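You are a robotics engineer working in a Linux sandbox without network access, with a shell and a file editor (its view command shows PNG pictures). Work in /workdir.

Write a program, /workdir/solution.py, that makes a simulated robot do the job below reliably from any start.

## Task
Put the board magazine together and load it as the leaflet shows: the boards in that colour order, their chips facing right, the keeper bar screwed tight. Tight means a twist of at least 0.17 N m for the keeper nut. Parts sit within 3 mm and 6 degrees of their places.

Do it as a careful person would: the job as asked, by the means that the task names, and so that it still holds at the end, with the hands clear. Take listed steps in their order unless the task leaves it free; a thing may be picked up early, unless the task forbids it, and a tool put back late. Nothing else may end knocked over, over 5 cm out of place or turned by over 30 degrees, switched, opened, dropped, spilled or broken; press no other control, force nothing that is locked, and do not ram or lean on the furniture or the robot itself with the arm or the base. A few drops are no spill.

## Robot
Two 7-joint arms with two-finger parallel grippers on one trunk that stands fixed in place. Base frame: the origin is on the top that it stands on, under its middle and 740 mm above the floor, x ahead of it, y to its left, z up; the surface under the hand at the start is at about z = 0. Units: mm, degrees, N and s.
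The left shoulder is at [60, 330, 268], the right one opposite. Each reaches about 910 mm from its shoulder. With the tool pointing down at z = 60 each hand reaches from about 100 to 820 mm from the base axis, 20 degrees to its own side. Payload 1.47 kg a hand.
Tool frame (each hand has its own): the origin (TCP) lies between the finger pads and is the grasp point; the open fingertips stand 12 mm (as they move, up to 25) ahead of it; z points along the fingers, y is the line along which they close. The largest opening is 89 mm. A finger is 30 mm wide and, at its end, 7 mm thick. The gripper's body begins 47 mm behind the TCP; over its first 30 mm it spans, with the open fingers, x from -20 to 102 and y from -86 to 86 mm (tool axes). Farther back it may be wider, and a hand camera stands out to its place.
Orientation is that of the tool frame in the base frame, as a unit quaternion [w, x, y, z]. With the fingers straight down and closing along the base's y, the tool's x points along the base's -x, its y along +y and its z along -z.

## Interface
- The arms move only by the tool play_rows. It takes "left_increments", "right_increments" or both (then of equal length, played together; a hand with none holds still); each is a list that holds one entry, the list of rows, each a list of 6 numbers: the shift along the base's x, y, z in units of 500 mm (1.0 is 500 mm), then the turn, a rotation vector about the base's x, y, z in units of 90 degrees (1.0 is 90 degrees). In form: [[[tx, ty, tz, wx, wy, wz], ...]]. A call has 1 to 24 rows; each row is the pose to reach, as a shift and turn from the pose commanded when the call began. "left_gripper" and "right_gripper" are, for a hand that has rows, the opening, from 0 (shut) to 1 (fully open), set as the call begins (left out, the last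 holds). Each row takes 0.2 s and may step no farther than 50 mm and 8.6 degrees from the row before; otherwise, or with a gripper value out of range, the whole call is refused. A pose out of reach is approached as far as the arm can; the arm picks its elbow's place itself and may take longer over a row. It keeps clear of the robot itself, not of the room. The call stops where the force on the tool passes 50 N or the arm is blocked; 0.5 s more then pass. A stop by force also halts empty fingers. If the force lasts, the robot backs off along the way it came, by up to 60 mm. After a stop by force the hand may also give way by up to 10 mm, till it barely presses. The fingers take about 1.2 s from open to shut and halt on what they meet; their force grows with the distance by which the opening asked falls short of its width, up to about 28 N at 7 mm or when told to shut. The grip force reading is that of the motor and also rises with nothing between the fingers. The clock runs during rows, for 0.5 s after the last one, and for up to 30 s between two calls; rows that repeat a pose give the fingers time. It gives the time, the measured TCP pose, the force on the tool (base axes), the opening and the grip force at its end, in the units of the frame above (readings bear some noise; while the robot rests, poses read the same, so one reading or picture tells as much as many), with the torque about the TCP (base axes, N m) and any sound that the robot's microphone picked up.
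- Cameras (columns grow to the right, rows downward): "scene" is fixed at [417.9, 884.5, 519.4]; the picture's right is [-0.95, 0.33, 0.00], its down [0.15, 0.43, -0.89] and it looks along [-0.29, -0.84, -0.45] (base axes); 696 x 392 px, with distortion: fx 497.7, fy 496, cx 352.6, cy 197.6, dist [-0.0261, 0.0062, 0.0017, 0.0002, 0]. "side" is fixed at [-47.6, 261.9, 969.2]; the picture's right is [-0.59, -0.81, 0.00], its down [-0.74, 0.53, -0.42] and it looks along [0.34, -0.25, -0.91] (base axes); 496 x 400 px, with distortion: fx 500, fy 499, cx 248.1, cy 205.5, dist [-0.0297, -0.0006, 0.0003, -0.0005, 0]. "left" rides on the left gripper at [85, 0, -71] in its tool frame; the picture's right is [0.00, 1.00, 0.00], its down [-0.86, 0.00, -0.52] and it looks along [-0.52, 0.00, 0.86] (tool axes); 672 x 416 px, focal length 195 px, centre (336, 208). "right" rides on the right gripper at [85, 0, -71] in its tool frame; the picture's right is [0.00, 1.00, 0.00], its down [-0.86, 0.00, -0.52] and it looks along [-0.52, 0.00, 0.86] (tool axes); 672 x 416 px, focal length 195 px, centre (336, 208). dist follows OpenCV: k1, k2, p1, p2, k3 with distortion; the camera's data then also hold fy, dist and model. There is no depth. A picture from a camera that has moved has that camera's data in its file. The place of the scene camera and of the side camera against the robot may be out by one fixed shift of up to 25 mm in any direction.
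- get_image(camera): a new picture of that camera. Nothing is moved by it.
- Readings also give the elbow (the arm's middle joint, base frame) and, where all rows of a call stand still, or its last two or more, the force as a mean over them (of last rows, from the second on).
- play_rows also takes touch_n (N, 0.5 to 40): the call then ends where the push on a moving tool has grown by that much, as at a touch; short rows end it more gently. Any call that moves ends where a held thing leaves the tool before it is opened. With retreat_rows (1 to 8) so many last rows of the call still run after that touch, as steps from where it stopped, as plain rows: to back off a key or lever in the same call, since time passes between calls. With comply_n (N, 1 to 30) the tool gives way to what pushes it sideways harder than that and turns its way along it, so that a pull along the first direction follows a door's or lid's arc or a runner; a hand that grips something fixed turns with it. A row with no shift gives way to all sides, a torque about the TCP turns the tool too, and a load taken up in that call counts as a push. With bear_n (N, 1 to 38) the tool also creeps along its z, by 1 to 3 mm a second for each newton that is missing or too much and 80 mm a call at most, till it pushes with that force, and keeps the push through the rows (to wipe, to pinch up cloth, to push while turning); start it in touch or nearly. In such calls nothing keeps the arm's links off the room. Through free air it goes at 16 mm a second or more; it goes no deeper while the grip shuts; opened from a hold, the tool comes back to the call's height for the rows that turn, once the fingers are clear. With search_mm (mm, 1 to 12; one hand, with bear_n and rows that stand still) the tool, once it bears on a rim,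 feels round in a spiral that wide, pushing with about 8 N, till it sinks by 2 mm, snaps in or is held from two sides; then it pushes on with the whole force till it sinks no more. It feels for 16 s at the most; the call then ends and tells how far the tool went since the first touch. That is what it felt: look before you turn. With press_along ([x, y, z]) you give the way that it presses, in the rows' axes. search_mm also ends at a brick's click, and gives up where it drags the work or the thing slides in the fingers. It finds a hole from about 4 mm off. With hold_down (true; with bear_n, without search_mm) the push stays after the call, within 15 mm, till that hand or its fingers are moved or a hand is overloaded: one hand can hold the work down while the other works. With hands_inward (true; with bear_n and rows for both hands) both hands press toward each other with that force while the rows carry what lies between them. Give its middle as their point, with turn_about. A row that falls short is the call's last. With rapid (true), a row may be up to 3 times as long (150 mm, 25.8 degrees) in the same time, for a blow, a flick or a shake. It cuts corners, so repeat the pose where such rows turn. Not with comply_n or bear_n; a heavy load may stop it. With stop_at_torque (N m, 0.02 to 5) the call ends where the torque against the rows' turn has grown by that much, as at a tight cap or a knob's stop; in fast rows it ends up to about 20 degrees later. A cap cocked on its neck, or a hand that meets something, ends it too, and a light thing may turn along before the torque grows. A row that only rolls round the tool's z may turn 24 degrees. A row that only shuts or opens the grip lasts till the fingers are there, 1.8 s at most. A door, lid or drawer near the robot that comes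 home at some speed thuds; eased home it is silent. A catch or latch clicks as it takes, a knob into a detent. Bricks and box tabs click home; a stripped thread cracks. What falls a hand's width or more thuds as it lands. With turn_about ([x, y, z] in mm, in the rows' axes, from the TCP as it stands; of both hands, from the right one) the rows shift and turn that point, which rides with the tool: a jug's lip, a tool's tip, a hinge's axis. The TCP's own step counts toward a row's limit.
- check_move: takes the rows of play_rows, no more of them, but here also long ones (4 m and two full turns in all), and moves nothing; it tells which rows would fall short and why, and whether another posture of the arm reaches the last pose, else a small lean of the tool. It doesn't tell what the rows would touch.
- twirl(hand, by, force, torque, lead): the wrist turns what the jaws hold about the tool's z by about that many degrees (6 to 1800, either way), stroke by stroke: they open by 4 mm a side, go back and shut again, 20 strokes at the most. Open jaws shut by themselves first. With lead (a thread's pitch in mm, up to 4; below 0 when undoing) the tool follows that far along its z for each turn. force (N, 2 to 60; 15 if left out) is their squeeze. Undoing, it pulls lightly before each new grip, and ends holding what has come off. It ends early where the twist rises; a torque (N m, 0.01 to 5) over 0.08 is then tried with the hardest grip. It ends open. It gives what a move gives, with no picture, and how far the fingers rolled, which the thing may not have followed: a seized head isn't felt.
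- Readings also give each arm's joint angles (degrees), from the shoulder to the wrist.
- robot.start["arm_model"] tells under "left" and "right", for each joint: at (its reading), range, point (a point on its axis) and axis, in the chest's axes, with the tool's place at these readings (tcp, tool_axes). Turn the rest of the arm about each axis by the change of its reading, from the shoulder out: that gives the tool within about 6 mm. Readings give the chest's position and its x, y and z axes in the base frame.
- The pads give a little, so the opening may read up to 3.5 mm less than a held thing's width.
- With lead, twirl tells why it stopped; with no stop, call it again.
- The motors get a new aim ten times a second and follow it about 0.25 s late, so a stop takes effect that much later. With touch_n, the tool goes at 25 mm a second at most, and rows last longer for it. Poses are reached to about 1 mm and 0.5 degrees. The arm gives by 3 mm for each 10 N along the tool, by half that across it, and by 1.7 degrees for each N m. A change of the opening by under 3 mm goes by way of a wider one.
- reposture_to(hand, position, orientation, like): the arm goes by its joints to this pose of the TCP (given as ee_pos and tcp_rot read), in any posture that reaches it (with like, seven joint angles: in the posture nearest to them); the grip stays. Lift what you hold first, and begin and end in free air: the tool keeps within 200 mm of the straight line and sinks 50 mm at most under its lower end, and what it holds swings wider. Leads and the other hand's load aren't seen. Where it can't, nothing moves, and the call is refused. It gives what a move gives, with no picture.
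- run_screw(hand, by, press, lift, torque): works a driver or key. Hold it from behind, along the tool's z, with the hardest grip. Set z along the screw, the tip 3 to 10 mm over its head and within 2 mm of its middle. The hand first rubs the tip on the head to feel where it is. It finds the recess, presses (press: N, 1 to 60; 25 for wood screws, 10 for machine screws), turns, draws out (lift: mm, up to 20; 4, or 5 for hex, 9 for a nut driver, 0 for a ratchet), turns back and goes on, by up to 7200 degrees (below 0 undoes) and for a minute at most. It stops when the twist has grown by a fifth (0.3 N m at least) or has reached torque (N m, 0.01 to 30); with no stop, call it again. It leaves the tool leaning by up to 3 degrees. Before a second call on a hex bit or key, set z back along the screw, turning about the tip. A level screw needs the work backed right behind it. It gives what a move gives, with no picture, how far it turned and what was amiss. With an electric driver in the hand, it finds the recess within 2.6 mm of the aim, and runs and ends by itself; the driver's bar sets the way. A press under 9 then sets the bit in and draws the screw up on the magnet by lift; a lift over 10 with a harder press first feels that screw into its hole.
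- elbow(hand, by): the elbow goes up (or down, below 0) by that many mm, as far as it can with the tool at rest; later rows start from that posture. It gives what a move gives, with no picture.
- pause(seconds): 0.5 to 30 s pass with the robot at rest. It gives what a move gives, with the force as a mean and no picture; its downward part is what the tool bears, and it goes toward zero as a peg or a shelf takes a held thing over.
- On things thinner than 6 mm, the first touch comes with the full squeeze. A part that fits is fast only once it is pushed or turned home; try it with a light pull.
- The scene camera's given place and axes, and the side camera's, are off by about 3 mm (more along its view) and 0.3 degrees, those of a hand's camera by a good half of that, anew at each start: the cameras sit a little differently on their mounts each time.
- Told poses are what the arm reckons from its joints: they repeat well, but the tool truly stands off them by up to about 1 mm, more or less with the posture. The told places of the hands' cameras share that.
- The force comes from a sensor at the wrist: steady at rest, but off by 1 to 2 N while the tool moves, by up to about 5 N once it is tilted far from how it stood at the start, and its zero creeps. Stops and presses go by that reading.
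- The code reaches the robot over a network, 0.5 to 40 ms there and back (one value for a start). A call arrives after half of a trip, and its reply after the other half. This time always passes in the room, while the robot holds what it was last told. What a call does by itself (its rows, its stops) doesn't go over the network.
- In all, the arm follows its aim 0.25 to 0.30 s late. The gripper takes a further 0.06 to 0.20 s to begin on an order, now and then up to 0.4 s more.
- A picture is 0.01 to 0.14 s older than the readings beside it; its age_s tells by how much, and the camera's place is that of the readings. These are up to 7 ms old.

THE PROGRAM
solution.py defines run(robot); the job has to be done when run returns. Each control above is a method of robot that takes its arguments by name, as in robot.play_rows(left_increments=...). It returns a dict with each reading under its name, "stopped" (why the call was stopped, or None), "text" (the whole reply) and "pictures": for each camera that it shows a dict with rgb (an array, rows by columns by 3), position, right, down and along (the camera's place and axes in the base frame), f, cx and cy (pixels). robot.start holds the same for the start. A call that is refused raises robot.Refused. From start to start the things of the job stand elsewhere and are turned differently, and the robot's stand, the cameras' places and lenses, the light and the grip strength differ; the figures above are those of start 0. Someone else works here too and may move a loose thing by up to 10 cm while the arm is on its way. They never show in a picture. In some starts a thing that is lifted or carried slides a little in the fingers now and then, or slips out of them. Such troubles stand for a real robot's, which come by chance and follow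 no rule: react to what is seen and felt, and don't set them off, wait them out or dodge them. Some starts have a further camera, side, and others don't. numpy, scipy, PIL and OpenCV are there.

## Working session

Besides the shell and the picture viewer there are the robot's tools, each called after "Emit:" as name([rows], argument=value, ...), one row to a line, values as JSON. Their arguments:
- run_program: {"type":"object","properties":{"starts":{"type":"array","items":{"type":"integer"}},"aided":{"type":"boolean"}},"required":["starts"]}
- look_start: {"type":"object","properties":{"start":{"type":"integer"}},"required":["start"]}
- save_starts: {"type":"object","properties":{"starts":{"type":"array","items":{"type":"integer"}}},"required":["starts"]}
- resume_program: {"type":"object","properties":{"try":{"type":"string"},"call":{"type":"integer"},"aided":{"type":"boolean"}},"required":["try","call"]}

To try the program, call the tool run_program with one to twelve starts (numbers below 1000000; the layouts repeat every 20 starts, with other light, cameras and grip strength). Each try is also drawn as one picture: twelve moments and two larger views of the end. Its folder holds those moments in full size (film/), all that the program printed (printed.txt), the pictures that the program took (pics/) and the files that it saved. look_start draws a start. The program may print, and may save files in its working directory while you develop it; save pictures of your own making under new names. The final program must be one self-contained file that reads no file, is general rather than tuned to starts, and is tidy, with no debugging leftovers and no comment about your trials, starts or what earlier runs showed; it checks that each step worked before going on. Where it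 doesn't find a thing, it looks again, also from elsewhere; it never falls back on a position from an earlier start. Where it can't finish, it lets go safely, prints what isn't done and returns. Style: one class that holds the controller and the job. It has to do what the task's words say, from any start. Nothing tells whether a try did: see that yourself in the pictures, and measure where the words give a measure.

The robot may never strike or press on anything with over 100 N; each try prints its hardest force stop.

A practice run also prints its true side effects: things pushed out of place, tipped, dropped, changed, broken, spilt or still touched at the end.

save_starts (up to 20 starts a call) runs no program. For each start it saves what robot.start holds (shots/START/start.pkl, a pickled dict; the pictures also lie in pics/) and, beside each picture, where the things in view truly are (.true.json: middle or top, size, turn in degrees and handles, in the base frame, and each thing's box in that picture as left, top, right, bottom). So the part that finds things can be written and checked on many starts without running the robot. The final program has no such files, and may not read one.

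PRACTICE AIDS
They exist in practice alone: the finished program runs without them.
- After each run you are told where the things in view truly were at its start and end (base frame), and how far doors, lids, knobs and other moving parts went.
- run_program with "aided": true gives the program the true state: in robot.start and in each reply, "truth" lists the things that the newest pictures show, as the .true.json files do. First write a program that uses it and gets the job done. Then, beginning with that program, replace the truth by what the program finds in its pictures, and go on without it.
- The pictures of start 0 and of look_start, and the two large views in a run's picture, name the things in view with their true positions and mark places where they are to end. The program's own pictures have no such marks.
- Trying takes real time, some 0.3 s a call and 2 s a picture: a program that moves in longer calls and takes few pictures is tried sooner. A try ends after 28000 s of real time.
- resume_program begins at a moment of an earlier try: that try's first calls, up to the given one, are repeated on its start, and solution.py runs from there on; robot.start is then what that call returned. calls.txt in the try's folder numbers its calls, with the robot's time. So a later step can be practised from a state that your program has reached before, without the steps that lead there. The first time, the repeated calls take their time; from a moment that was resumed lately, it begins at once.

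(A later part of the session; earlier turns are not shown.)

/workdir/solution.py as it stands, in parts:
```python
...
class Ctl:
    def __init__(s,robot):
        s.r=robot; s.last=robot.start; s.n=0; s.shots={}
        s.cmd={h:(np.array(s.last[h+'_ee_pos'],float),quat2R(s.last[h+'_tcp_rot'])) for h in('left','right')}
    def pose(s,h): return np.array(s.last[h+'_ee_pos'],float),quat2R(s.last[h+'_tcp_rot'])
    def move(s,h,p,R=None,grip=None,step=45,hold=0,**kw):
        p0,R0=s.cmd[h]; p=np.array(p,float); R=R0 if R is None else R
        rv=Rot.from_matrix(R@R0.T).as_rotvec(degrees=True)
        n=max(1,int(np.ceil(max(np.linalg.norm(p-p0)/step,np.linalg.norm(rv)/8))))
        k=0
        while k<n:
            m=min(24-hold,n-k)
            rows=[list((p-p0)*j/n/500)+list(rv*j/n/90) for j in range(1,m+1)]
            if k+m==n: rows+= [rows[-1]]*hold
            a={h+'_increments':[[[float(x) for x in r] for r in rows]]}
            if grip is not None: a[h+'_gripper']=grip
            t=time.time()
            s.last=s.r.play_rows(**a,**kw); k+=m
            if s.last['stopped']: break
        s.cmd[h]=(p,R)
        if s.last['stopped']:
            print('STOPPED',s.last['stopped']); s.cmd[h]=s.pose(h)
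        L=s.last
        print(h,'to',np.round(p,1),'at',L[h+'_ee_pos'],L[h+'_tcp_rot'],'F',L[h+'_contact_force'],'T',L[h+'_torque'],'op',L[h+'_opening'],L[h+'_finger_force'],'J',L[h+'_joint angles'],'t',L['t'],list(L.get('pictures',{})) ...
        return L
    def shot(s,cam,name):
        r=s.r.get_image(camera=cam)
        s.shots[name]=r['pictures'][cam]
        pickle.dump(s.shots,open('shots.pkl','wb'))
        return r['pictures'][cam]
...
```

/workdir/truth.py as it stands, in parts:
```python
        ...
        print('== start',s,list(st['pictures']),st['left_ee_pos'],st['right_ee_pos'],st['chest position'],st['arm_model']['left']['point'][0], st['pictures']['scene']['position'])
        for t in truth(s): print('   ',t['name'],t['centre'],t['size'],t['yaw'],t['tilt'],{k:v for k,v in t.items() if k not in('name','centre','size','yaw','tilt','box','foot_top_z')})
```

View /workdir/v/a.png

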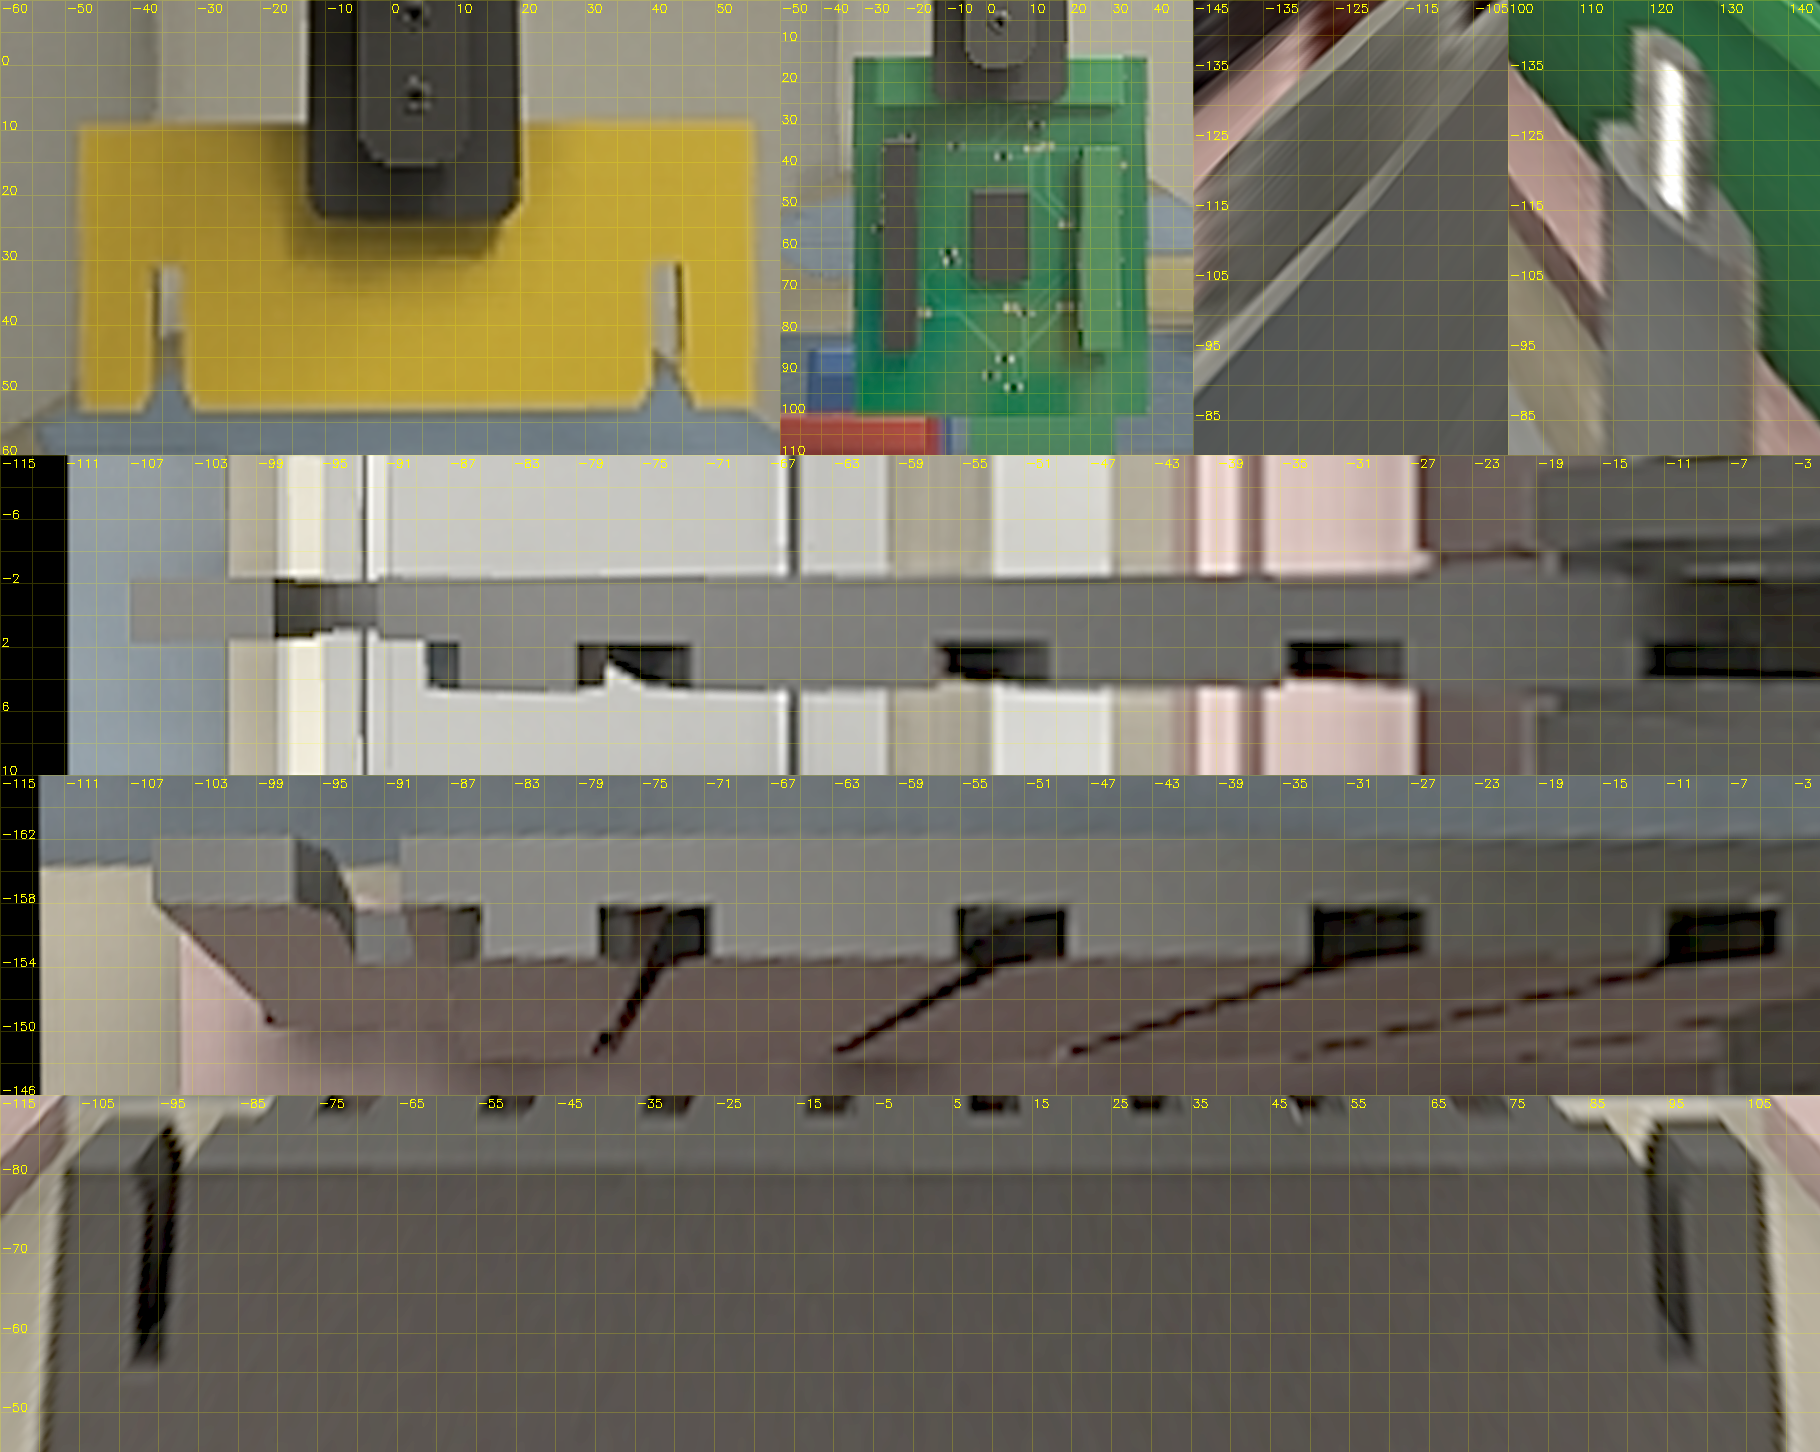

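```bash
cd /workdir; cat > base.py <<'E'
import numpy as np, cv2, pickle, time
from scipy.spatial.transform import Rotation as Rot
np.set_printoptions(precision=2,suppress=True,linewidth=200)
def quat2R(q):
    return Rot.from_quat([q[1],q[2],q[3],q[0]]).as_matrix()
def R2quat(R): return [float(x) for x in np.roll(Rot.from_matrix(R).as_quat(),1)]
DOWN=np.diag([-1.0,1.0,-1.0])
def Rz(d): return Rot.from_euler('z',d,degrees=True).as_matrix()
def Ry(d): return Rot.from_euler('y',d,degrees=True).as_matrix()
def Rx(d): return Rot.from_euler('x',d,degrees=True).as_matrix()
LOG=open('log.txt','w')
def log(*a): print(*a,file=LOG,flush=True)
class Ctl:
    def __init__(s,robot):
        s.r=robot; s.last=robot.start; s.n=0; s.shots={}
        s.cmd={h:s.pose(h) for h in('left','right')}
    def pose(s,h): return np.array(s.last[h+'_ee_pos'],float),quat2R(s.last[h+'_tcp_rot'])
    def rep(s,h,tag,p=None,R=None):
        L=s.last;q,Q=s.pose(h)
        extra={k:v for k,v in L.items() if not k.startswith(('left_','right_','chest','left joints','right joints')) and k not in('text','t','pictures','truth') and v is not None}
        log(f"{L['t']:.1f}",h[0],tag,q,'' if p is None else f'e{q-p} r{Rot.from_matrix(Q@R.T).as_rotvec(degrees=True)}','F',L[h+'_contact_force'],'T',L[h+'_torque'],'op',L[h+'_opening'],'J',[int(j) for j in L[h+'_joint angles']],extra or '')
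    def move(s,h,p,R=None,grip=None,step=45,hold=0,tag='',**kw):
        p0,R0=s.cmd[h]; p=np.array(p,float); R=R0 if R is None else R
        rv=Rot.from_matrix(R@R0.T).as_rotvec(degrees=True)
        n=max(1,int(np.ceil(max(np.linalg.norm(p-p0)/step,np.linalg.norm(rv)/8))))
        k=0
        while k<n:
            m=min(24-hold,n-k)
            rows=[list((p-p0)*j/n/500)+list(rv*j/n/90) for j in range(1,m+1)]
            if k+m==n: rows+= [rows[-1]]*hold
            a={h+'_increments':[[[float(x) for x in r] for r in rows]]}
            if grip is not None: a[h+'_gripper']=grip
            s.last=s.r.play_rows(**a,**kw); k+=m
            if s.last['stopped']: break
        s.cmd[h]=(p,R)
        if s.last['stopped'] or 'bear_n' in kw or 'comply_n' in kw: s.cmd[h]=s.pose(h)
        s.rep(h,tag,p,R)
        return s.last
    def settle(s,h,p,R,n=2):
        for i in range(n):
            q,Q=s.pose(h); c,C=s.cmd[h]
            s.move(h,c+(p-q),R@Q.T@C,hold=1,tag='settle')
            q,Q=s.pose(h); log('   resid',q-p,Rot.from_matrix(Q@R.T).as_rotvec(degrees=True))
    def rel(s,h,d,**kw): return s.move(h,s.cmd[h][0]+np.array(d,float),**kw)
    def grip(s,h,mm):
        s.last=s.r.play_rows(**{h+'_increments':[[[0.]*6]*1],h+'_gripper':mm/88.8}); s.rep(h,'grip')
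    def shot(s,cam,name,names=()):
        r=s.r.get_image(camera=cam)
        p=r['pictures'][cam]; p['tcp']={h:s.pose(h) for h in s.cmd}; s.shots[name]=p
        pickle.dump(s.shots,open('shots.pkl','wb'))
        T=r.get('truth') or []
        for t in (T['things'] if isinstance(T,dict) else T):
            if any(n in t['name'] for n in names): log('   TRUE',t['name'],t['centre'],t['yaw'],t['tilt'],t['foot_top_z'])
        return p
E
cat > job.py <<'E'
def run(robot):
    c=Ctl(robot)
    O=np.array([234,120,0.])
    c.move('right',[330,-250,330],DOWN)
    h='left';R=Rz(90)@DOWN
    for s,xh in((-1,131),(1,161)):
        c.move(h,O+[xh-s,0,130],R,grip=20/88.8,hold=2)
        c.settle(h,O+[xh-s,0,130],R)
        c.rel(h,[0,0,-33],touch_n=5,hold=1)
        c.rel(h,[s,0,0],grip=11/88.8,hold=4)
        c.rel(h,[0,0,-17],touch_n=5,hold=1)
        c.grip(h,0)
        c.rel(h,[0,0,50],step=10,hold=2); c.shot(h,f'w{s}a',['wall'])
        c.move(h,O+[s*36.8,0,130],hold=2)
        c.move(h,O+[s*36.8,0,105],hold=2)
        c.settle(h,O+[s*36.8,0,105],R); c.shot(h,f'w{s}b',['wall'])
        c.rel(h,[0,0,-24],step=2,touch_n=5,hold=2,tag='insert')
        c.rel(h,[0,0,0],bear_n=8,hold=5,tag='bear')
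        c.shot(h,f'w{s}c',['wall'])
        c.grip(h,16)
        c.rel(h,[0,0,60],hold=2);c.shot(h,f'w{s}d',['wall'])
    c.move(h,O+[80,0,130],DOWN,hold=2);c.shot(h,'walls',['wall'])
    c.move(h,O+[85,60,130],DOWN,hold=2);c.shot(h,'walls2',['wall'])
    c.move(h,O+[85,60,250],DOWN,hold=2)
E
cat base.py job.py > solution.py
```

```text
(no output)
```

Emit:
run_program(starts=[0], aided=true)

```text
start 0: the program ran to its end; ended at 57 s after 46 calls; force stops 0; side effects: none; picture: runs/005_start0/film.png
truly, at the start (base frame, mm): grooved wall middle [394.0, 120.0, 44.0], turned -90.0 degrees; grooved wall middle [366.0, 120.0, 44.0], turned 90.0 degrees; green finished board middle [360.0, 396.0, 52.0], turned 0.0 degrees; green finished board middle [280.0, -84.0, 52.0], turned 0.0 degrees; blue finished board middle [360.0, -164.0, 52.0], turned 0.0 degrees; red finished board middle [280.0, 316.0, 52.0], turned 0.0 degrees; green finished board middle [280.0, -164.0, 52.0], turned 0.0 degrees; blue finished board middle [280.0, 396.0, 52.0], turned 0.0 degrees; blue finished board middle [360.0, 316.0, 52.0], turned 0.0 degrees; red finished board middle [360.0, -84.0, 52.0], turned 0.0 degrees; end plate middle [198.0, 345.0, 30.0], turned -90.0 degrees; end plate middle [198.0, -105.0, 30.0], turned -90.0 degrees; keeper bar middle [322.0, 120.0, 20.0], turned -90.0 degrees; keeper nut middle [55.0, 450.0, 7.0], turned 145.0 degrees; keeper nut middle [100.0, -4.0, 7.0], turned 68.0 degrees; board magazine leaflet middle [528.0, 108.0, 133.0], turned -90.0 degrees
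truly, at the end (base frame, mm): grooved wall middle [270.0, 120.0, 50.0], turned -90.0 degrees; grooved wall middle [159.0, 121.0, 21.0], turned 90.0 degrees; green finished board middle [360.0, 395.0, 52.0], turned 0.0 degrees; green finished board middle [280.0, -85.0, 52.0], turned 0.0 degrees; blue finished board middle [360.0, -165.0, 52.0], turned 0.0 degrees; red finished board middle [280.0, 315.0, 52.0], turned 0.0 degrees; green finished board middle [280.0, -165.0, 52.0], turned 0.0 degrees; blue finished board middle [280.0, 395.0, 52.0], turned 0.0 degrees; blue finished board middle [360.0, 315.0, 52.0], turned 0.0 degrees; red finished board middle [360.0, -85.0, 52.0], turned 0.0 degrees; end plate middle [198.0, 345.0, 30.0], turned -90.0 degrees; end plate middle [198.0, -105.0, 30.0], turned -90.0 degrees; keeper bar middle [322.0, 120.0, 20.0], turned -90.0 degrees; keeper nut middle [55.0, 450.0, 7.0], turned 145.0 degrees; keeper nut middle [100.0, -4.0, 7.0], turned 68.0 degrees; beige kit board middle [290.0, 120.0, 10.0], turned -90.0 degrees
```

```bash
cd /workdir; cat $(ls -d runs/* | tail -1)/log.txt | cut -c1-330
```

```text
2.0 r  [ 330.  -250.1  330.2] e[ 0.  -0.1  0.2] r[0.   0.   0.11] F [-0.1, -0.5, -0.2] T [0.08, -0.02, -0.01] op 88.8 J [53, -44, -24, 133, -16, 88, -144] 
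5.4 l  [366.3 119.7 129.8] e[ 0.3 -0.3 -0.2] r[-0.16  0.   -0.08] F [0.2, 0.0, 0.2] T [0.01, 0.02, -0.01] op 20.0 J [66, -12, -32, 145, -8, 45, -48] 
6.3 l settle [366.1 119.8 130.7] e[ 0.4 -0.5  0.5] r[ 0.08 -0.08 -0.16] F [0.2, 0.0, 0.1] T [0.0, 0.03, -0.01] op 20.0 J [66, -12, -31, 145, -9, 45, -48] 
   resid [ 0.1 -0.2  0.7] [ 0.24 -0.08 -0.08]
7.3 l settle [366.2 119.9 129.7] e[ 0.6 -0.6  0.2] r[-0.08 -0.08 -0.32] F [0.1, 0.0, -0.1] T [0.0, 0.01, 0.0] op 20.0 J [66, -12, -32, 145, -8, 45, -48] 
   resid [ 0.2 -0.1 -0.3] [-0.16  0.   -0.16]
9.4 l  [365.6 120.4  96.8] e[ 0.  -0.1  0.3] r[-0.08 -0.08 -0.32] F [0.0, -0.1, 0.3] T [-0.01, -0.01, 0.0] op 20.0 J [67, -7, -33, 147, -5, 38, -51] 
11.2 l  [364.5 119.6  96.8] e[-0.1 -0.9  0.3] r[-0.08 -0.08  0.  ] F [0.1, -0.1, -0.2] T [0.02, 0.0, 0.0] op 11.2 J [67, -7, -32, 147, -6, 38, -50] 
12.6 l  [364.9 120.6  79.7] e[0.3 0.1 0.2] r[-0.08  0.08  0.  ] F [0.0, -0.2, 0.1] T [0.02, 0.0, 0.0] op 11.2 J [67, -4, -33, 148, -3, 34, -52] 
14.0 l grip [364.4 120.6  79.8]  F [-2.6, -0.5, 0.6] T [0.02, 0.16, -0.09] op 7.2 J [67, -4, -33, 148, -3, 35, -53] 
15.9 l  [365.  120.5 129.3] e[ 0.4  0.  -0.2] r[-0.08 -0.08  0.  ] F [0.2, -0.1, -0.7] T [0.02, 0.03, 0.0] op 7.2 J [69, -12, -34, 145, -9, 45, -47] 
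   TRUE grooved wall [394.0, 120.0, 44.0] -90.0 4 [8.0, 80.0]
   TRUE grooved wall [366.0, 120.0, 93.0] 90.0 0 [57.0, 129.0]
17.7 l  [197.2 119.9 130.2] e[ 0.  -0.1  0.2] r[ 0.   -0.16  0.  ] F [0.1, -0.1, -0.7] T [0.01, 0.02, 0.0] op 7.2 J [71, -39, -15, 166, -12, 52, -23] 
18.9 l  [197.2 119.4 104.9] e[ 0.  -0.6 -0.1] r[ 0.   -0.16  0.  ] F [0.1, 0.1, -0.7] T [-0.01, 0.01, 0.0] op 7.2 J [70, -35, -16, 169, -13, 45, -23] 
19.9 l settle [197.4 120.4 105.6] e[ 0.2 -0.2  0.5] r[-0.08 -0.24  0.16] F [0.1, 0.0, -0.8] T [-0.01, 0.0, 0.0] op 7.2 J [70, -35, -16, 169, -13, 46, -23] 
   resid [0.2 0.4 0.6] [-0.08 -0.08  0.16]
20.8 l settle [197.2 119.9 104.9] e[ 0.2 -0.3  0.4] r[-0.08  0.08 -0.24] F [0.1, 0.0, -0.7] T [-0.01, 0.0, 0.0] op 7.2 J [70, -35, -16, 168, -12, 45, -24] 
   resid [ 0.  -0.1 -0.1] [ 0.    0.32 -0.4 ]
   TRUE grooved wall [394.0, 120.0, 44.0] -90.0 4 [8.0, 80.0]
   TRUE grooved wall [197.0, 119.0, 69.0] 90.0 1 [32.0, 105.0]
22.4 l insert [197.6 119.3  97.9] e[ 0.6 -0.9 17.4] r[-0.08  0.08 -0.24] F [0.1, 0.4, 0.6] T [-0.04, 0.02, 0.02] op 7.2 J [70, -33, -17, 169, -13, 44, -24] {'stopped': "stopped in row 5 (left hand): the force on the tool changed by as much as was asked; the commanded pose now lies on the row's line, as far along as the tool got"
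24.2 l bear [197.8 119.3  97.9] e[0.2 0.  0. ] r[ 0.    0.32 -0.  ] F [-1.0, 3.7, 8.2] T [0.04, 0.15, -0.01] op 7.2 J [70, -33, -17, 169, -12, 44, -24] 
   TRUE grooved wall [394.0, 120.0, 44.0] -90.0 4 [8.0, 80.0]
   TRUE grooved wall [198.0, 119.0, 62.0] 90.0 1 [26.0, 98.0]
25.8 l grip [197.7 119.3  97.8]  F [0.3, 0.0, 0.0] T [0.0, 0.02, 0.0] op 15.6 J [70, -33, -17, 169, -12, 44, -24] 
27.2 l  [197.3 120.5 155.2] e[-0.5  1.2 -2.7] r[-0.   -0.32  0.  ] F [0.1, -0.2, -0.2] T [0.03, 0.01, 0.0] op 15.6 J [70, -42, -14, 164, -10, 58, -24] 
   TRUE grooved wall [394.0, 120.0, 44.0] -90.0 4 [8.0, 80.0]
   TRUE grooved wall [159.0, 121.0, 21.0] 90.0 120 [0.0, 43.0]
29.1 l  [393.9 120.9 126.6] e[-0.1  0.9 -3.4] r[ 0.08 -0.41  0.  ] F [0.1, -0.1, 0.0] T [0.01, 0.01, -0.01] op 19.6 J [66, -7, -34, 141, -6, 44, -53] 
30.1 l settle [393.2 119.7 130.4] e[-0.9  0.6 -3. ] r[ 0.24 -0.41 -0.  ] F [0.1, -0.1, 0.1] T [0.02, 0.01, -0.01] op 19.6 J [66, -7, -34, 140, -5, 45, -53] 
   resid [-0.8 -0.3  0.4] [ 0.16 -0.    0.  ]
31.1 l settle [394.7 120.4 129.1] e[-0.2  1.  -3.9] r[ 0.16 -0.16  0.32] F [-0.2, 0.1, -0.3] T [-0.02, -0.03, 0.0] op 19.6 J [66, -6, -34, 140, -5, 45, -53] 
   resid [ 0.7  0.4 -0.9] [-0.08  0.24  0.32]
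33.1 l  [394.2 120.2  96.9] e[-0.7  0.8 -3.1] r[ 0.   -0.16  0.49] F [0.2, 0.1, 0.0] T [0.0, 0.02, 0.01] op 19.6 J [66, -2, -34, 142, -1, 38, -56] 
35.1 l  [395.3 120.   96.9] e[-0.6  0.6 -3.1] r[ 0.   -0.16  0.49] F [0.1, 0.0, 0.0] T [0.0, 0.0, 0.01] op 10.4 J [66, -1, -34, 142, -1, 38, -56] 
36.6 l  [395.2 119.8  79.1] e[-0.7  0.4 -3.9] r[ 0.08 -0.08  0.49] F [0.2, -0.1, -0.1] T [0.01, 0.02, 0.01] op 10.4 J [66, 1, -34, 143, 1, 35, -59] 
37.7 l grip [395.3 120.   80.1]  F [0.2, 0.0, -0.1] T [-0.01, 0.02, -0.09] op 7.2 J [66, 1, -34, 143, 1, 35, -59] 
39.7 l  [395.5 120.1 130.4] e[-0.4  0.7 -2.6] r[ 0.   -0.16  0.49] F [0.1, 0.0, -1.0] T [0.0, 0.01, 0.0] op 7.2 J [65, -6, -33, 140, -4, 45, -53] 
   TRUE grooved wall [396.0, 120.0, 94.0] -89.0 0 [58.0, 130.0]
   TRUE grooved wall [159.0, 121.0, 21.0] 90.0 120 [0.0, 43.0]
41.3 l  [270.3 120.6 126.4] e[-0.5  0.6 -3.6] r[ 0.16 -0.16  0.49] F [0.3, 0.0, -0.8] T [0.0, 0.03, 0.01] op 7.2 J [67, -27, -24, 159, -14, 47, -33] 
42.5 l  [270.1 120.7 101.8] e[-0.7  0.7 -3.2] r[ 0.   -0.16  0.49] F [0.3, -0.1, -0.9] T [0.02, 0.04, 0.02] op 7.2 J [67, -23, -25, 161, -14, 41, -34] 
43.4 l settle [270.7 119.4 105. ] e[-0.8  0.1 -3.2] r[ 0.16 -0.65  0.49] F [0.1, 0.0, -1.0] T [0.01, 0.0, 0.0] op 7.2 J [67, -24, -24, 160, -15, 42, -33] 
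   resid [-0.1 -0.6  0. ] [ 0.16 -0.49  0.  ]
44.4 l settle [271.1 120.3 104.8] e[-0.5  0.4 -3.4] r[-0.08 -0.57  0.49] F [0.2, -0.1, -0.9] T [0.02, 0.02, 0.0] op 7.2 J [67, -24, -25, 160, -14, 42, -34] 
   resid [ 0.3  0.3 -0.2] [-0.24  0.08  0.  ]
   TRUE grooved wall [272.0, 120.0, 69.0] -90.0 0 [33.0, 105.0]
   TRUE grooved wall [159.0, 121.0, 21.0] 90.0 120 [0.0, 43.0]
46.2 l insert [271.2 120.5  98.1] e[-0.4  0.6 13.9] r[-0.08 -0.4   0.49] F [0.0, -0.2, 0.4] T [0.01, 0.03, 0.03] op 7.2 J [67, -22, -25, 161, -14, 40, -34] {'stopped': "stopped in row 6 (left hand): the force on the tool changed by as much as was asked; the commanded pose now lies on the row's line, as far along as the tool got"
47.9 l bear [271.5 120.4  98.1] e[ 0.3 -0.1  0. ] r[ 0.08  0.08 -0.  ] F [-1.7, 2.3, 7.8] T [0.11, 0.14, -0.01] op 7.2 J [67, -22, -25, 161, -14, 40, -34] 
   TRUE grooved wall [272.0, 120.0, 62.0] -90.0 0 [26.0, 98.0]
   TRUE grooved wall [159.0, 121.0, 21.0] 90.0 120 [0.0, 43.0]
49.3 l grip [271.3 120.5  98. ]  F [0.1, -0.1, -0.3] T [0.02, 0.01, 0.0] op 15.6 J [67, -22, -25, 161, -14, 40, -34] 
50.7 l  [270.9 120.5 155.2] e[-0.6  0.1 -2.9] r[-0.08 -0.08  0.  ] F [0.2, 0.0, -0.3] T [0.01, 0.02, 0.0] op 15.6 J [66, -31, -21, 156, -13, 53, -34] 
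   TRUE grooved wall [270.0, 120.0, 50.0] -90.0 2 [14.0, 86.0]
   TRUE grooved wall [159.0, 121.0, 21.0] 90.0 120 [0.0, 43.0]
54.1 l  [313.1 120.3 127.1] e[-0.9  0.3 -2.9] r[-0.23 -0.23 -0.23] F [0.0, 0.0, -0.3] T [-0.01, -0.01, 0.01] op 15.6 J [85, -26, -46, 152, -25, 48, -120] 
   TRUE grooved wall [270.0, 120.0, 50.0] -90.0 2 [14.0, 86.0]
   TRUE grooved wall [159.0, 121.0, 21.0] 90.0 120 [0.0, 43.0]
55.5 l  [318.1 180.  127.5] e[-0.9  0.  -2.5] r[-0.23 -0.11 -0.23] F [0.4, -0.2, -0.1] T [0.03, 0.04, 0.01] op 15.6 J [75, -35, -46, 157, -32, 52, -125] 
   TRUE grooved wall [270.0, 120.0, 50.0] -90.0 2 [14.0, 86.0]
   TRUE grooved wall [159.0, 121.0, 21.0] 90.0 120 [0.0, 43.0]
57.1 l  [318.4 180.3 246.9] e[-0.6  0.3 -3.1] r[-0.11 -0.23 -0.23] F [-0.1, 0.0, -0.2] T [0.0, -0.03, 0.0] op 15.6 J [75, -45, -35, 144, -25, 76, -125] 
```

```bash
cd /workdir; cat >> base.py <<'E'
    def F(s,h): return np.array(s.last[h+'_contact_force']),np.array(s.last[h+'_torque'])
    def sync(s,h): s.cmd[h]=s.pose(h)
E
cat > job.py <<'E'
def run(robot):
    c=Ctl(robot)
    O=np.array([234,120,0.])
    c.move('right',[330,-250,330],DOWN)
    h='left';R=Rz(90)@DOWN
    s,xh=-1,131
    c.move(h,O+[xh-s,0,130],R,grip=20/88.8,hold=2)
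    c.rel(h,[0,0,-33],touch_n=5,hold=1)
    c.rel(h,[s,0,0],grip=11/88.8,hold=4)
    c.rel(h,[0,0,-17],touch_n=5,hold=1)
    c.grip(h,0)
    c.rel(h,[0,0,50],step=10,hold=2)
    c.move(h,O+[s*36.8,0,130],hold=2)
    rep=c.rep
    for mode in ('bear','comply','search','rowcomply'):
      for off in [(0,0),(0,1),(0,-1.5),(1,0),(-1,0),(0,2.5),(2,1)]:
        c.rep=lambda *a,**k:None
        P=O+[s*36.8+off[0],off[1],103]
        c.sync(h); c.move(h,P,R,hold=1); c.sync(h)
        c.rel(h,[0,0,-18],step=2,touch_n=2,hold=2)
        a=c.pose(h)[0]-O; F=c.F(h); t=c.last['t']
        if mode=='bear': c.rel(h,[0,0,0],bear_n=15,hold=8)
        if mode=='comply': c.rel(h,[0,0,0],bear_n=10,comply_n=1,hold=12)
        if mode=='search': c.rel(h,[0,0,0],bear_n=10,search_mm=4,hold=2)
        if mode=='rowcomply': c.rel(h,[0,0,-14],step=1,comply_n=1,touch_n=15,hold=2)
        q,Q=c.pose(h)
        log(mode,off,a,F[0],'->',q-O,Rot.from_matrix(Q@R.T).as_rotvec(degrees=True),*c.F(h),round(c.last['t']-t,1),(c.last['stopped'] or '')[:60],[l[:150] for l in c.last['text'].split('\n') if not l.startswith(('left','right','chest','t:','stopped','truth'))])
        c.sync(h); c.move(h,[q[0],q[1],108],step=8,hold=1)
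    c.shot(h,'e',['wall'])
E
cat base.py job.py > solution.py
```

```text
(no output)
```

Emit:
run_program(starts=[0], aided=true)

```text
start 0: the program ran to its end; ended at 209 s after 121 calls; force stops 0; side effects: magazine wall1 is still touched; picture: runs/006_start0/film.png
truly, at the start (base frame, mm): grooved wall middle [394.0, 120.0, 44.0], turned -90.0 degrees; grooved wall middle [366.0, 120.0, 44.0], turned 90.0 degrees; green finished board middle [360.0, 396.0, 52.0], turned 0.0 degrees; green finished board middle [280.0, -84.0, 52.0], turned 0.0 degrees; blue finished board middle [360.0, -164.0, 52.0], turned 0.0 degrees; red finished board middle [280.0, 316.0, 52.0], turned 0.0 degrees; green finished board middle [280.0, -164.0, 52.0], turned 0.0 degrees; blue finished board middle [280.0, 396.0, 52.0], turned 0.0 degrees; blue finished board middle [360.0, 316.0, 52.0], turned 0.0 degrees; red finished board middle [360.0, -84.0, 52.0], turned 0.0 degrees; end plate middle [198.0, 345.0, 30.0], turned -90.0 degrees; end plate middle [198.0, -105.0, 30.0], turned -90.0 degrees; keeper bar middle [322.0, 120.0, 20.0], turned -90.0 degrees; keeper nut middle [55.0, 450.0, 7.0], turned 145.0 degrees; keeper nut middle [100.0, -4.0, 7.0], turned 68.0 degrees; board magazine leaflet middle [528.0, 108.0, 133.0], turned -90.0 degrees
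truly, at the end (base frame, mm): grooved wall middle [394.0, 120.0, 44.0], turned -90.0 degrees; grooved wall middle [200.0, 123.0, 74.0], turned 90.0 degrees; green finished board middle [360.0, 395.0, 52.0], turned 0.0 degrees; green finished board middle [280.0, -85.0, 52.0], turned 0.0 degrees; blue finished board middle [360.0, -165.0, 52.0], turned 0.0 degrees; red finished board middle [280.0, 315.0, 52.0], turned 0.0 degrees; green finished board middle [280.0, -165.0, 52.0], turned 0.0 degrees; blue finished board middle [280.0, 395.0, 52.0], turned 0.0 degrees; blue finished board middle [360.0, 315.0, 52.0], turned 0.0 degrees; red finished board middle [360.0, -85.0, 52.0], turned 0.0 degrees; end plate middle [198.0, 345.0, 30.0], turned -90.0 degrees; end plate middle [198.0, -105.0, 30.0], turned -90.0 degrees; keeper bar middle [322.0, 120.0, 20.0], turned -90.0 degrees; keeper nut middle [55.0, 450.0, 7.0], turned 145.0 degrees; keeper nut middle [100.0, -4.0, 7.0], turned 68.0 degrees; magazine base middle [234.0, 120.0, 72.0], turned -90.0 degrees
```

```bash
cd /workdir; tail -n +9 $(ls -d runs/* | tail -1)/log.txt | cut -c1-330
```

```text
bear (0, 0) [-36.9  -0.1  98.1] [ 0.1 -0.1 -0.7] -> [-36.7   1.8  90.5] [ 0.16 -0.   -0.16] [ 0.  11.3 13.8] [ 0.2   0.04 -0.02] 2.4  []
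bear (0, 1) [-37.1   0.5 100.6] [ 0.2 -0.1 -0.8] -> [-35.5   0.1  97.2] [ 0.24  0.08 -0.16] [-1.5  5.3 15.1] [ 0.27  0.13 -0.01] 2.4  []
bear (0, -1.5) [-36.3  -1.6  97.5] [0.1 0.1 0.1] -> [-36.   -1.7  97.4] [ 0.24  0.08 -0.16] [-1.2  5.6 12.9] [ 0.2   0.1  -0.01] 2.4  []
bear (1, 0) [-36.   -0.6  99.2] [0.  0.2 0.7] -> [-35.2  -1.9  99.1] [ 0.08 -0.24  0.32] [-2.3  2.6 14.1] [0.26 0.21 0.  ] 2.4  []
bear (-1, 0) [-37.4  -0.8  97.1] [-0.1 -0.1  0.8] -> [-37.3   0.9  90.1] [ 0.08 -0.08 -0.16] [ 0.9  7.4 11.9] [ 0.16 -0.01 -0.03] 2.3  []
bear (0, 2.5) [-36.5   2.6 102.4] [ 0.3 -0.1 -0.9] -> [-35.4   0.8  96.5] [ 0.08  0.08 -0.16] [-1.1  2.6 13.6] [0.25 0.13 0.03] 2.4  []
bear (2, 1) [-34.7   0.6  98.5] [-0.4  1.   2.8] -> [-33.8  -1.1  98.4] [-0.16  0.    0.  ] [-0.7  3.1 13.7] [ 0.2   0.09 -0.19] 2.4  []
comply (0, 0) [-36.1   0.1 101.5] [ 0.2  0.1 -1. ] -> [-35.5  -1.   99.5] [ 0.24  0.08 -0.16] [-0.1 -2.4  7.2] [0.11 0.03 0.01] 3.2  []
comply (0, 1) [-36.2   0.6 100.4] [ 0.  -0.6 -0.1] -> [-36.1   0.   99.3] [0.   0.32 0.16] [-0.2  1.5 10.6] [0.14 0.04 0.01] 3.2  []
comply (0, -1.5) [-36.7  -2.3 100. ] [ 0.3 -0.5 -0.9] -> [-36.8  -1.6  87.9] [ 0.24  0.24 -0.16] [-0.6 -2.2  7.6] [0.11 0.07 0.04] 3.2  []
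comply (1, 0) [-36.   -0.3 100.9] [-0.3 -0.4 -0.4] -> [-35.6  -0.4  99.9] [0.08 0.57 0.08] [-0.7 -0.5  9.4] [0.08 0.09 0.  ] 3.2  []
comply (-1, 0) [-37.7  -0.4 100.1] [ 0.  -0.6 -0.1] -> [-36.8  -2.1  87.8] [ 0.08  0.08 -0.16] [0.1 0.2 8.9] [ 0.11 -0.05  0.06] 3.1  []
comply (0, 2.5) [-35.9   3.3 102.2] [ 0.1 -0.1 -0.9] -> [-35.5   2.  100.6] [ 0.24  0.4  -0.08] [ 0.2  2.  10.7] [ 0.04  0.01 -0.01] 3.2  []
comply (2, 1) [-34.1   0.3 101.6] [ 0.1  0.1 -0.5] -> [-33.8  -0.1 101.6] [-0.24  0.41  0.16] [-0.2 -0.3  9.4] [-0.14  0.06 -0.01] 3.1  []
search (0, 0) [-36.7  -0.5  99.2] [ 0.2 -0.9 -0.9] -> [-36.6  -1.8  87.7] [-0.24  0.57  0.08] [ 0.  -0.7  0.5] [-0.17  0.03 -0.06] 2.6 stopped in row 3 (left hand): it sank and bears again, or is ['the left tool went since the first touch: [0.0, 0.6, -8.9]']
search (0, 1) [-36.7   0.8 100.8] [ 0.1 -0.1 -0.1] -> [-36.9  -2.   87.1] [-0.81  0.32 -0.16] [ 0.3 -0.2  0.1] [0.04 0.01 0.01] 8.0 stopped in row 3 (left hand): it sank and bears again, or is ['the left tool went since the first touch: [-0.3, -2.1, -13.5]']
search (0, -1.5) [-35.9  -1.5 100.3] [ 0.1  0.2 -0.2] -> [-37.6  -1.6  86.8] [ 0.32 -0.32 -0.16] [ 0.  -0.4  1. ] [ 0.    0.02 -0.04] 5.6 stopped in row 3 (left hand): it sank and bears again, or is ['the left tool went since the first touch: [-2.0, 0.5, -12.1]']
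search (1, 0) [-35.6   0.1 101.5] [ 0.2 -0.1 -0.9] -> [-37.   -3.9  97.9] [ 0.89  0.57 -0.81] [-0.1  0.   0.5] [0.07 0.02 0.24] 9.7 stopped in row 3 (left hand): it sank and bears again, or is ['the left tool went since the first touch: [-1.9, -3.1, -2.8]']
search (-1, 0) [-37.5  -0.5  99. ] [ 0.1  0.2 -0.6] -> [-37.5  -1.4  86. ] [-0.32 -0.49  0.  ] [-0.7 -1.   0.7] [0.06 0.07 0.04] 3.0 stopped in row 3 (left hand): it sank and bears again, or is ['the left tool went since the first touch: [-0.5, -0.1, -12.1]']
search (0, 2.5) [-36.    1.4  98.9] [0.2 0.3 0. ] -> [-37.   -2.7  85.8] [2.11 0.16 0.  ] [ 0.6 -0.3  0.3] [-0.2   0.02 -0.05] 5.2 stopped in row 3 (left hand): it sank and bears again, or is ['the left tool went since the first touch: [-0.9, -4.0, -13.0]']
search (2, 1) [-35.1   1.2 102.7] [ 0.4  0.1 -0.6] -> [-37.1  -1.6  84.9] [-0.49  0.32  0.  ] [0.  0.1 0.8] [-0.02  0.02  0.02] 8.3 stopped in row 3 (left hand): it sank and bears again, or is ['the left tool went since the first touch: [-2.6, -2.6, -14.6]']
rowcomply (0, 0) [-36.2  -1.3  97.7] [ 0.3 -0.2 -0.8] -> [-36.4  -1.1  96.9] [-0.32  0.16  0.  ] [-0.3  0.6  0.6] [-0.04  0.04 -0.01] 2.1 stopped in row 8 (left hand): the force on the tool changed  []
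rowcomply (0, 1) [-36.5   0.4  97.9] [ 0.6 -1.7 -0.4] -> [-36.   -0.4  96.8] [-0.24 -0.08 -0.16] [ 0.4 -0.7  0.3] [0.02 0.03 0.02] 2.4 stopped in row 10 (left hand): the force on the tool changed []
rowcomply (0, -1.5) [-36.6  -1.5  97. ] [-0.1 -0.1  0.4] -> [-36.1  -2.   96.8] [-0.16  0.   -0.16] [-0.7  0.2  1.2] [-0.09  0.03 -0.04] 2.0 stopped in row 8 (left hand): the force on the tool changed  []
rowcomply (1, 0) [-35.1  -0.7  98.9] [ 0.1 -0.2 -0.4] -> [-34.7  -0.9  98.8] [-0.24  0.4  -0.08] [0.1 0.6 2.3] [ 0.19  0.03 -0.03] 2.0 stopped in row 8 (left hand): the force on the tool changed  []
rowcomply (-1, 0) [-38.4  -0.8  97.3] [ 0.  -0.2 -0.9] -> [-37.5  -1.2  96.8] [-0.08  0.41  0.  ] [0.1 0.3 0.7] [-0.08  0.05 -0.01] 2.0 stopped in row 8 (left hand): the force on the tool changed  []
rowcomply (0, 2.5) [-36.3   2.   98.6] [ 0.1 -0.1 -0.8] -> [-35.3   1.4  97.8] [ 0.24  0.41 -0.16] [0.1 0.2 0.5] [-0.08  0.04 -0.01] 2.2 stopped in row 9 (left hand): the force on the tool changed  []
rowcomply (2, 1) [-34.6   0.8  98.7] [ 0.1 -0.3  0.2] -> [-34.4   0.   98.6] [-0.32  0.   -0.16] [-0.6  0.1  1.4] [-0.14  0.05 -0.05] 2.2 stopped in row 9 (left hand): the force on the tool changed  []
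   TRUE grooved wall [394.0, 120.0, 44.0] -90.0 5 [8.0, 80.0]
   TRUE grooved wall [200.0, 123.0, 74.0] 90.0 0 [38.0, 110.0]
```

```bash
cd /workdir; cat >> base.py <<'E'
    def go(s,h,p,R=None,**kw):
        """free-air move; filters the estimate of the commanded pose"""
        kw.setdefault('hold',1)
        s.move(h,p,R,**kw)
        if not s.last['stopped']:
            s.k[h]=s.k.get(h,3)+1; a=max(0.15,1/s.k[h])
            (c,C),(q,Q)=s.cmd[h],s.pose(h)
            if np.linalg.norm(c-q)>1.8: a=1; s.k[h]=1
            s.cmd[h]=(c+a*(q-c),Rot.from_rotvec(a*Rot.from_matrix(Q@C.T).as_rotvec()).as_matrix()@C)
    k={}
    def bear(s,h,n,rows,tag='bear',**kw):
        s.last=s.r.play_rows(**{h+'_increments':[[[0.]*6]*rows]},bear_n=n,**kw); s.sync(h); s.k[h]=0
        F,T=s.F(h)
        s.rep(h,tag)
        return s.pose(h)[0]
E
cat > job.py <<'E'
def run(robot):
    c=Ctl(robot)
    T=robot.start['truth']; T=T['things'] if isinstance(T,dict) else T
    bar=[t for t in T if t['name']=='keeper bar'][0]['centre']
    O=np.array([bar[0]-88,bar[1],0.])
    park={'left':[300,520,330],'right':[300,-450,330]}
    def insert(h,P,R,entry,lever,name):
        """P final TCP, entry: height above final where it may first touch"""
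        c.go(h,P+[0,0,entry+12],R); c.shot(h,name+'a',[name.split('_')[0]])
        c.go(h,P+[0,0,entry+3],R)
        kw={'press_along':[0,0,-1]} if R[2,2]>-0.999 else {}
        for i in range(6):
            q=c.bear(h,6,min(24,int((c.pose(h)[0][2]-P[2])/2.5)+5),**kw)
            F,Tq=c.F(h); rz=-lever
            log('   left',q-P,'contact x,y',(rz*F[0]-1000*Tq[1])/max(F[2],.5),(1000*Tq[0]+rz*F[1])/max(F[2],.5))
            if q[2]<P[2]+1.5: break
            if F[2]<3: continue
            q=c.bear(h,10,2,tag='search',search_mm=3,**kw)
            log('   left',q-P)
        c.shot(h,name+'b',[name.split('_')[0]])
    c.go('right',park['right'],DOWN)
    h='left';R=Rz(90)@DOWN
    for s,xh in ((-1,131),(1,161)):
        c.go(h,O+[xh-s,0,130],R,grip=20/88.8)
        c.rel(h,[0,0,-33],touch_n=5,hold=1)
        c.rel(h,[s,0,0],grip=11/88.8,hold=2)
        c.rel(h,[0,0,-17],touch_n=5,hold=1)
        c.grip(h,0); g=c.pose(h)[0]
        c.rel(h,[0,0,60],step=20)
        c.go(h,O+[s*36.8,0,140])
        insert(h,np.array([O[0]+s*36.8,g[1],g[2]+6]),R,14,72,f'wall_{s}')
        c.grip(h,16)
        c.go(h,c.pose(h)[0]+[0,0,60]);c.shot(h,f'w{s}d',['wall'])
    c.go(h,O+[0,0,220]); c.go(h,park['left'],DOWN)
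    h='right';R=Rz(-90)@DOWN
    for s in (-1,1):
        d=-25*s
        c.go(h,O+[-36,s*225+d,200],R,grip=16/88.8)
        c.go(h,O+[-36,s*225+d,90],R)
        c.move(h,O+[-36,s*225+d,56],touch_n=5,hold=1)
        c.grip(h,0); g=c.pose(h)[0]
        c.rel(h,[0,0,40],step=20)
        c.go(h,O+[-36,s*225+d,215],R); c.shot(h,f'pl{s}',['plate'])
        P=np.array([O[0]-(g[1]-O[1]-s*225),O[1]+s*95.5,g[2]+34])
        c.go(h,[P[0],P[1],215],DOWN)
        insert(h,P,DOWN,44,48,f'plate_{s}')
        c.grip(h,12)
        c.go(h,c.pose(h)[0]+[0,0,110]);c.shot(h,f'p{s}d',['wall','plate'])
    src=[(46,-200,'green'),(46,-280,'green'),(126,-280,'blue'),(126,-200,'red'),(126,280,'green'),(46,280,'blue'),(126,200,'blue'),(46,200,'red')]
    for i,(x,y,col) in enumerate(src):
        if i==4:
            c.go(h,park[h],DOWN); h='left'
        c.go(h,O+[x,y,200],DOWN,grip=26/88.8)
        c.go(h,O+[x,y,135],DOWN)
        c.move(h,O+[x,y,109],touch_n=5,hold=1)
        c.grip(h,0); g=c.pose(h)[0]
        c.rel(h,[0,0,30],step=20)
        c.go(h,O+[x,y,255],DOWN)
        P=np.array([g[0]-x,O[1]+77-22*i,g[2]+20])
        c.go(h,[P[0],P[1],255],DOWN)
        insert(h,P,DOWN,58,101,f'{col}_{i}')
        c.grip(h,13)
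        c.go(h,c.pose(h)[0]+[0,0,70])
    R=Rz(90)@DOWN
    c.go(h,O+[88,0,200],R,grip=32/88.8)
    c.go(h,O+[88,0,150],R)
    c.shot(h,'boards',['board','wall','plate'])
    c.move(h,O+[84,0,41],touch_n=5,hold=1)
E
cat base.py job.py > solution.py
```

```text
(no output)
```

Emit:
run_program(starts=[0], aided=true)

```text
start 0: the program ran to its end; ended at 498 s after 209 calls; force stops 0; side effects: magazine wall0 is still touched; picture: runs/007_start0/film.png
truly, at the start (base frame, mm): grooved wall middle [394.0, 120.0, 44.0], turned -90.0 degrees; grooved wall middle [366.0, 120.0, 44.0], turned 90.0 degrees; green finished board middle [360.0, 396.0, 52.0], turned 0.0 degrees; green finished board middle [280.0, -84.0, 52.0], turned 0.0 degrees; blue finished board middle [360.0, -164.0, 52.0], turned 0.0 degrees; red finished board middle [280.0, 316.0, 52.0], turned 0.0 degrees; green finished board middle [280.0, -164.0, 52.0], turned 0.0 degrees; blue finished board middle [280.0, 396.0, 52.0], turned 0.0 degrees; blue finished board middle [360.0, 316.0, 52.0], turned 0.0 degrees; red finished board middle [360.0, -84.0, 52.0], turned 0.0 degrees; end plate middle [198.0, 345.0, 30.0], turned -90.0 degrees; end plate middle [198.0, -105.0, 30.0], turned -90.0 degrees; keeper bar middle [322.0, 120.0, 20.0], turned -90.0 degrees; keeper nut middle [55.0, 450.0, 7.0], turned 145.0 degrees; keeper nut middle [100.0, -4.0, 7.0], turned 68.0 degrees; board magazine leaflet middle [528.0, 108.0, 133.0], turned -90.0 degrees
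truly, at the end (base frame, mm): grooved wall middle [271.0, 121.0, 50.0], turned -90.0 degrees; grooved wall middle [197.0, 121.0, 50.0], turned 90.0 degrees; green finished board middle [234.0, 108.0, 72.0], turned 0.0 degrees; green finished board middle [234.0, 196.0, 72.0], turned 0.0 degrees; blue finished board middle [234.0, 152.0, 72.0], turned 0.0 degrees; red finished board middle [234.0, 42.0, 72.0], turned 0.0 degrees; green finished board middle [234.0, 174.0, 72.0], turned 0.0 degrees; blue finished board middle [234.0, 86.0, 72.0], turned 0.0 degrees; blue finished board middle [234.0, 64.0, 72.0], turned 0.0 degrees; red finished board middle [234.0, 130.0, 72.0], turned 0.0 degrees; end plate middle [234.0, 216.0, 64.0], turned 0.0 degrees; end plate middle [234.0, 26.0, 64.0], turned 0.0 degrees; keeper bar middle [322.0, 121.0, 20.0], turned -90.0 degrees; keeper nut middle [55.0, 450.0, 7.0], turned 145.0 degrees; keeper nut middle [100.0, -4.0, 7.0], turned 68.0 degrees; beige kit board middle [290.0, 121.0, 10.0], turned -90.0 degrees
```

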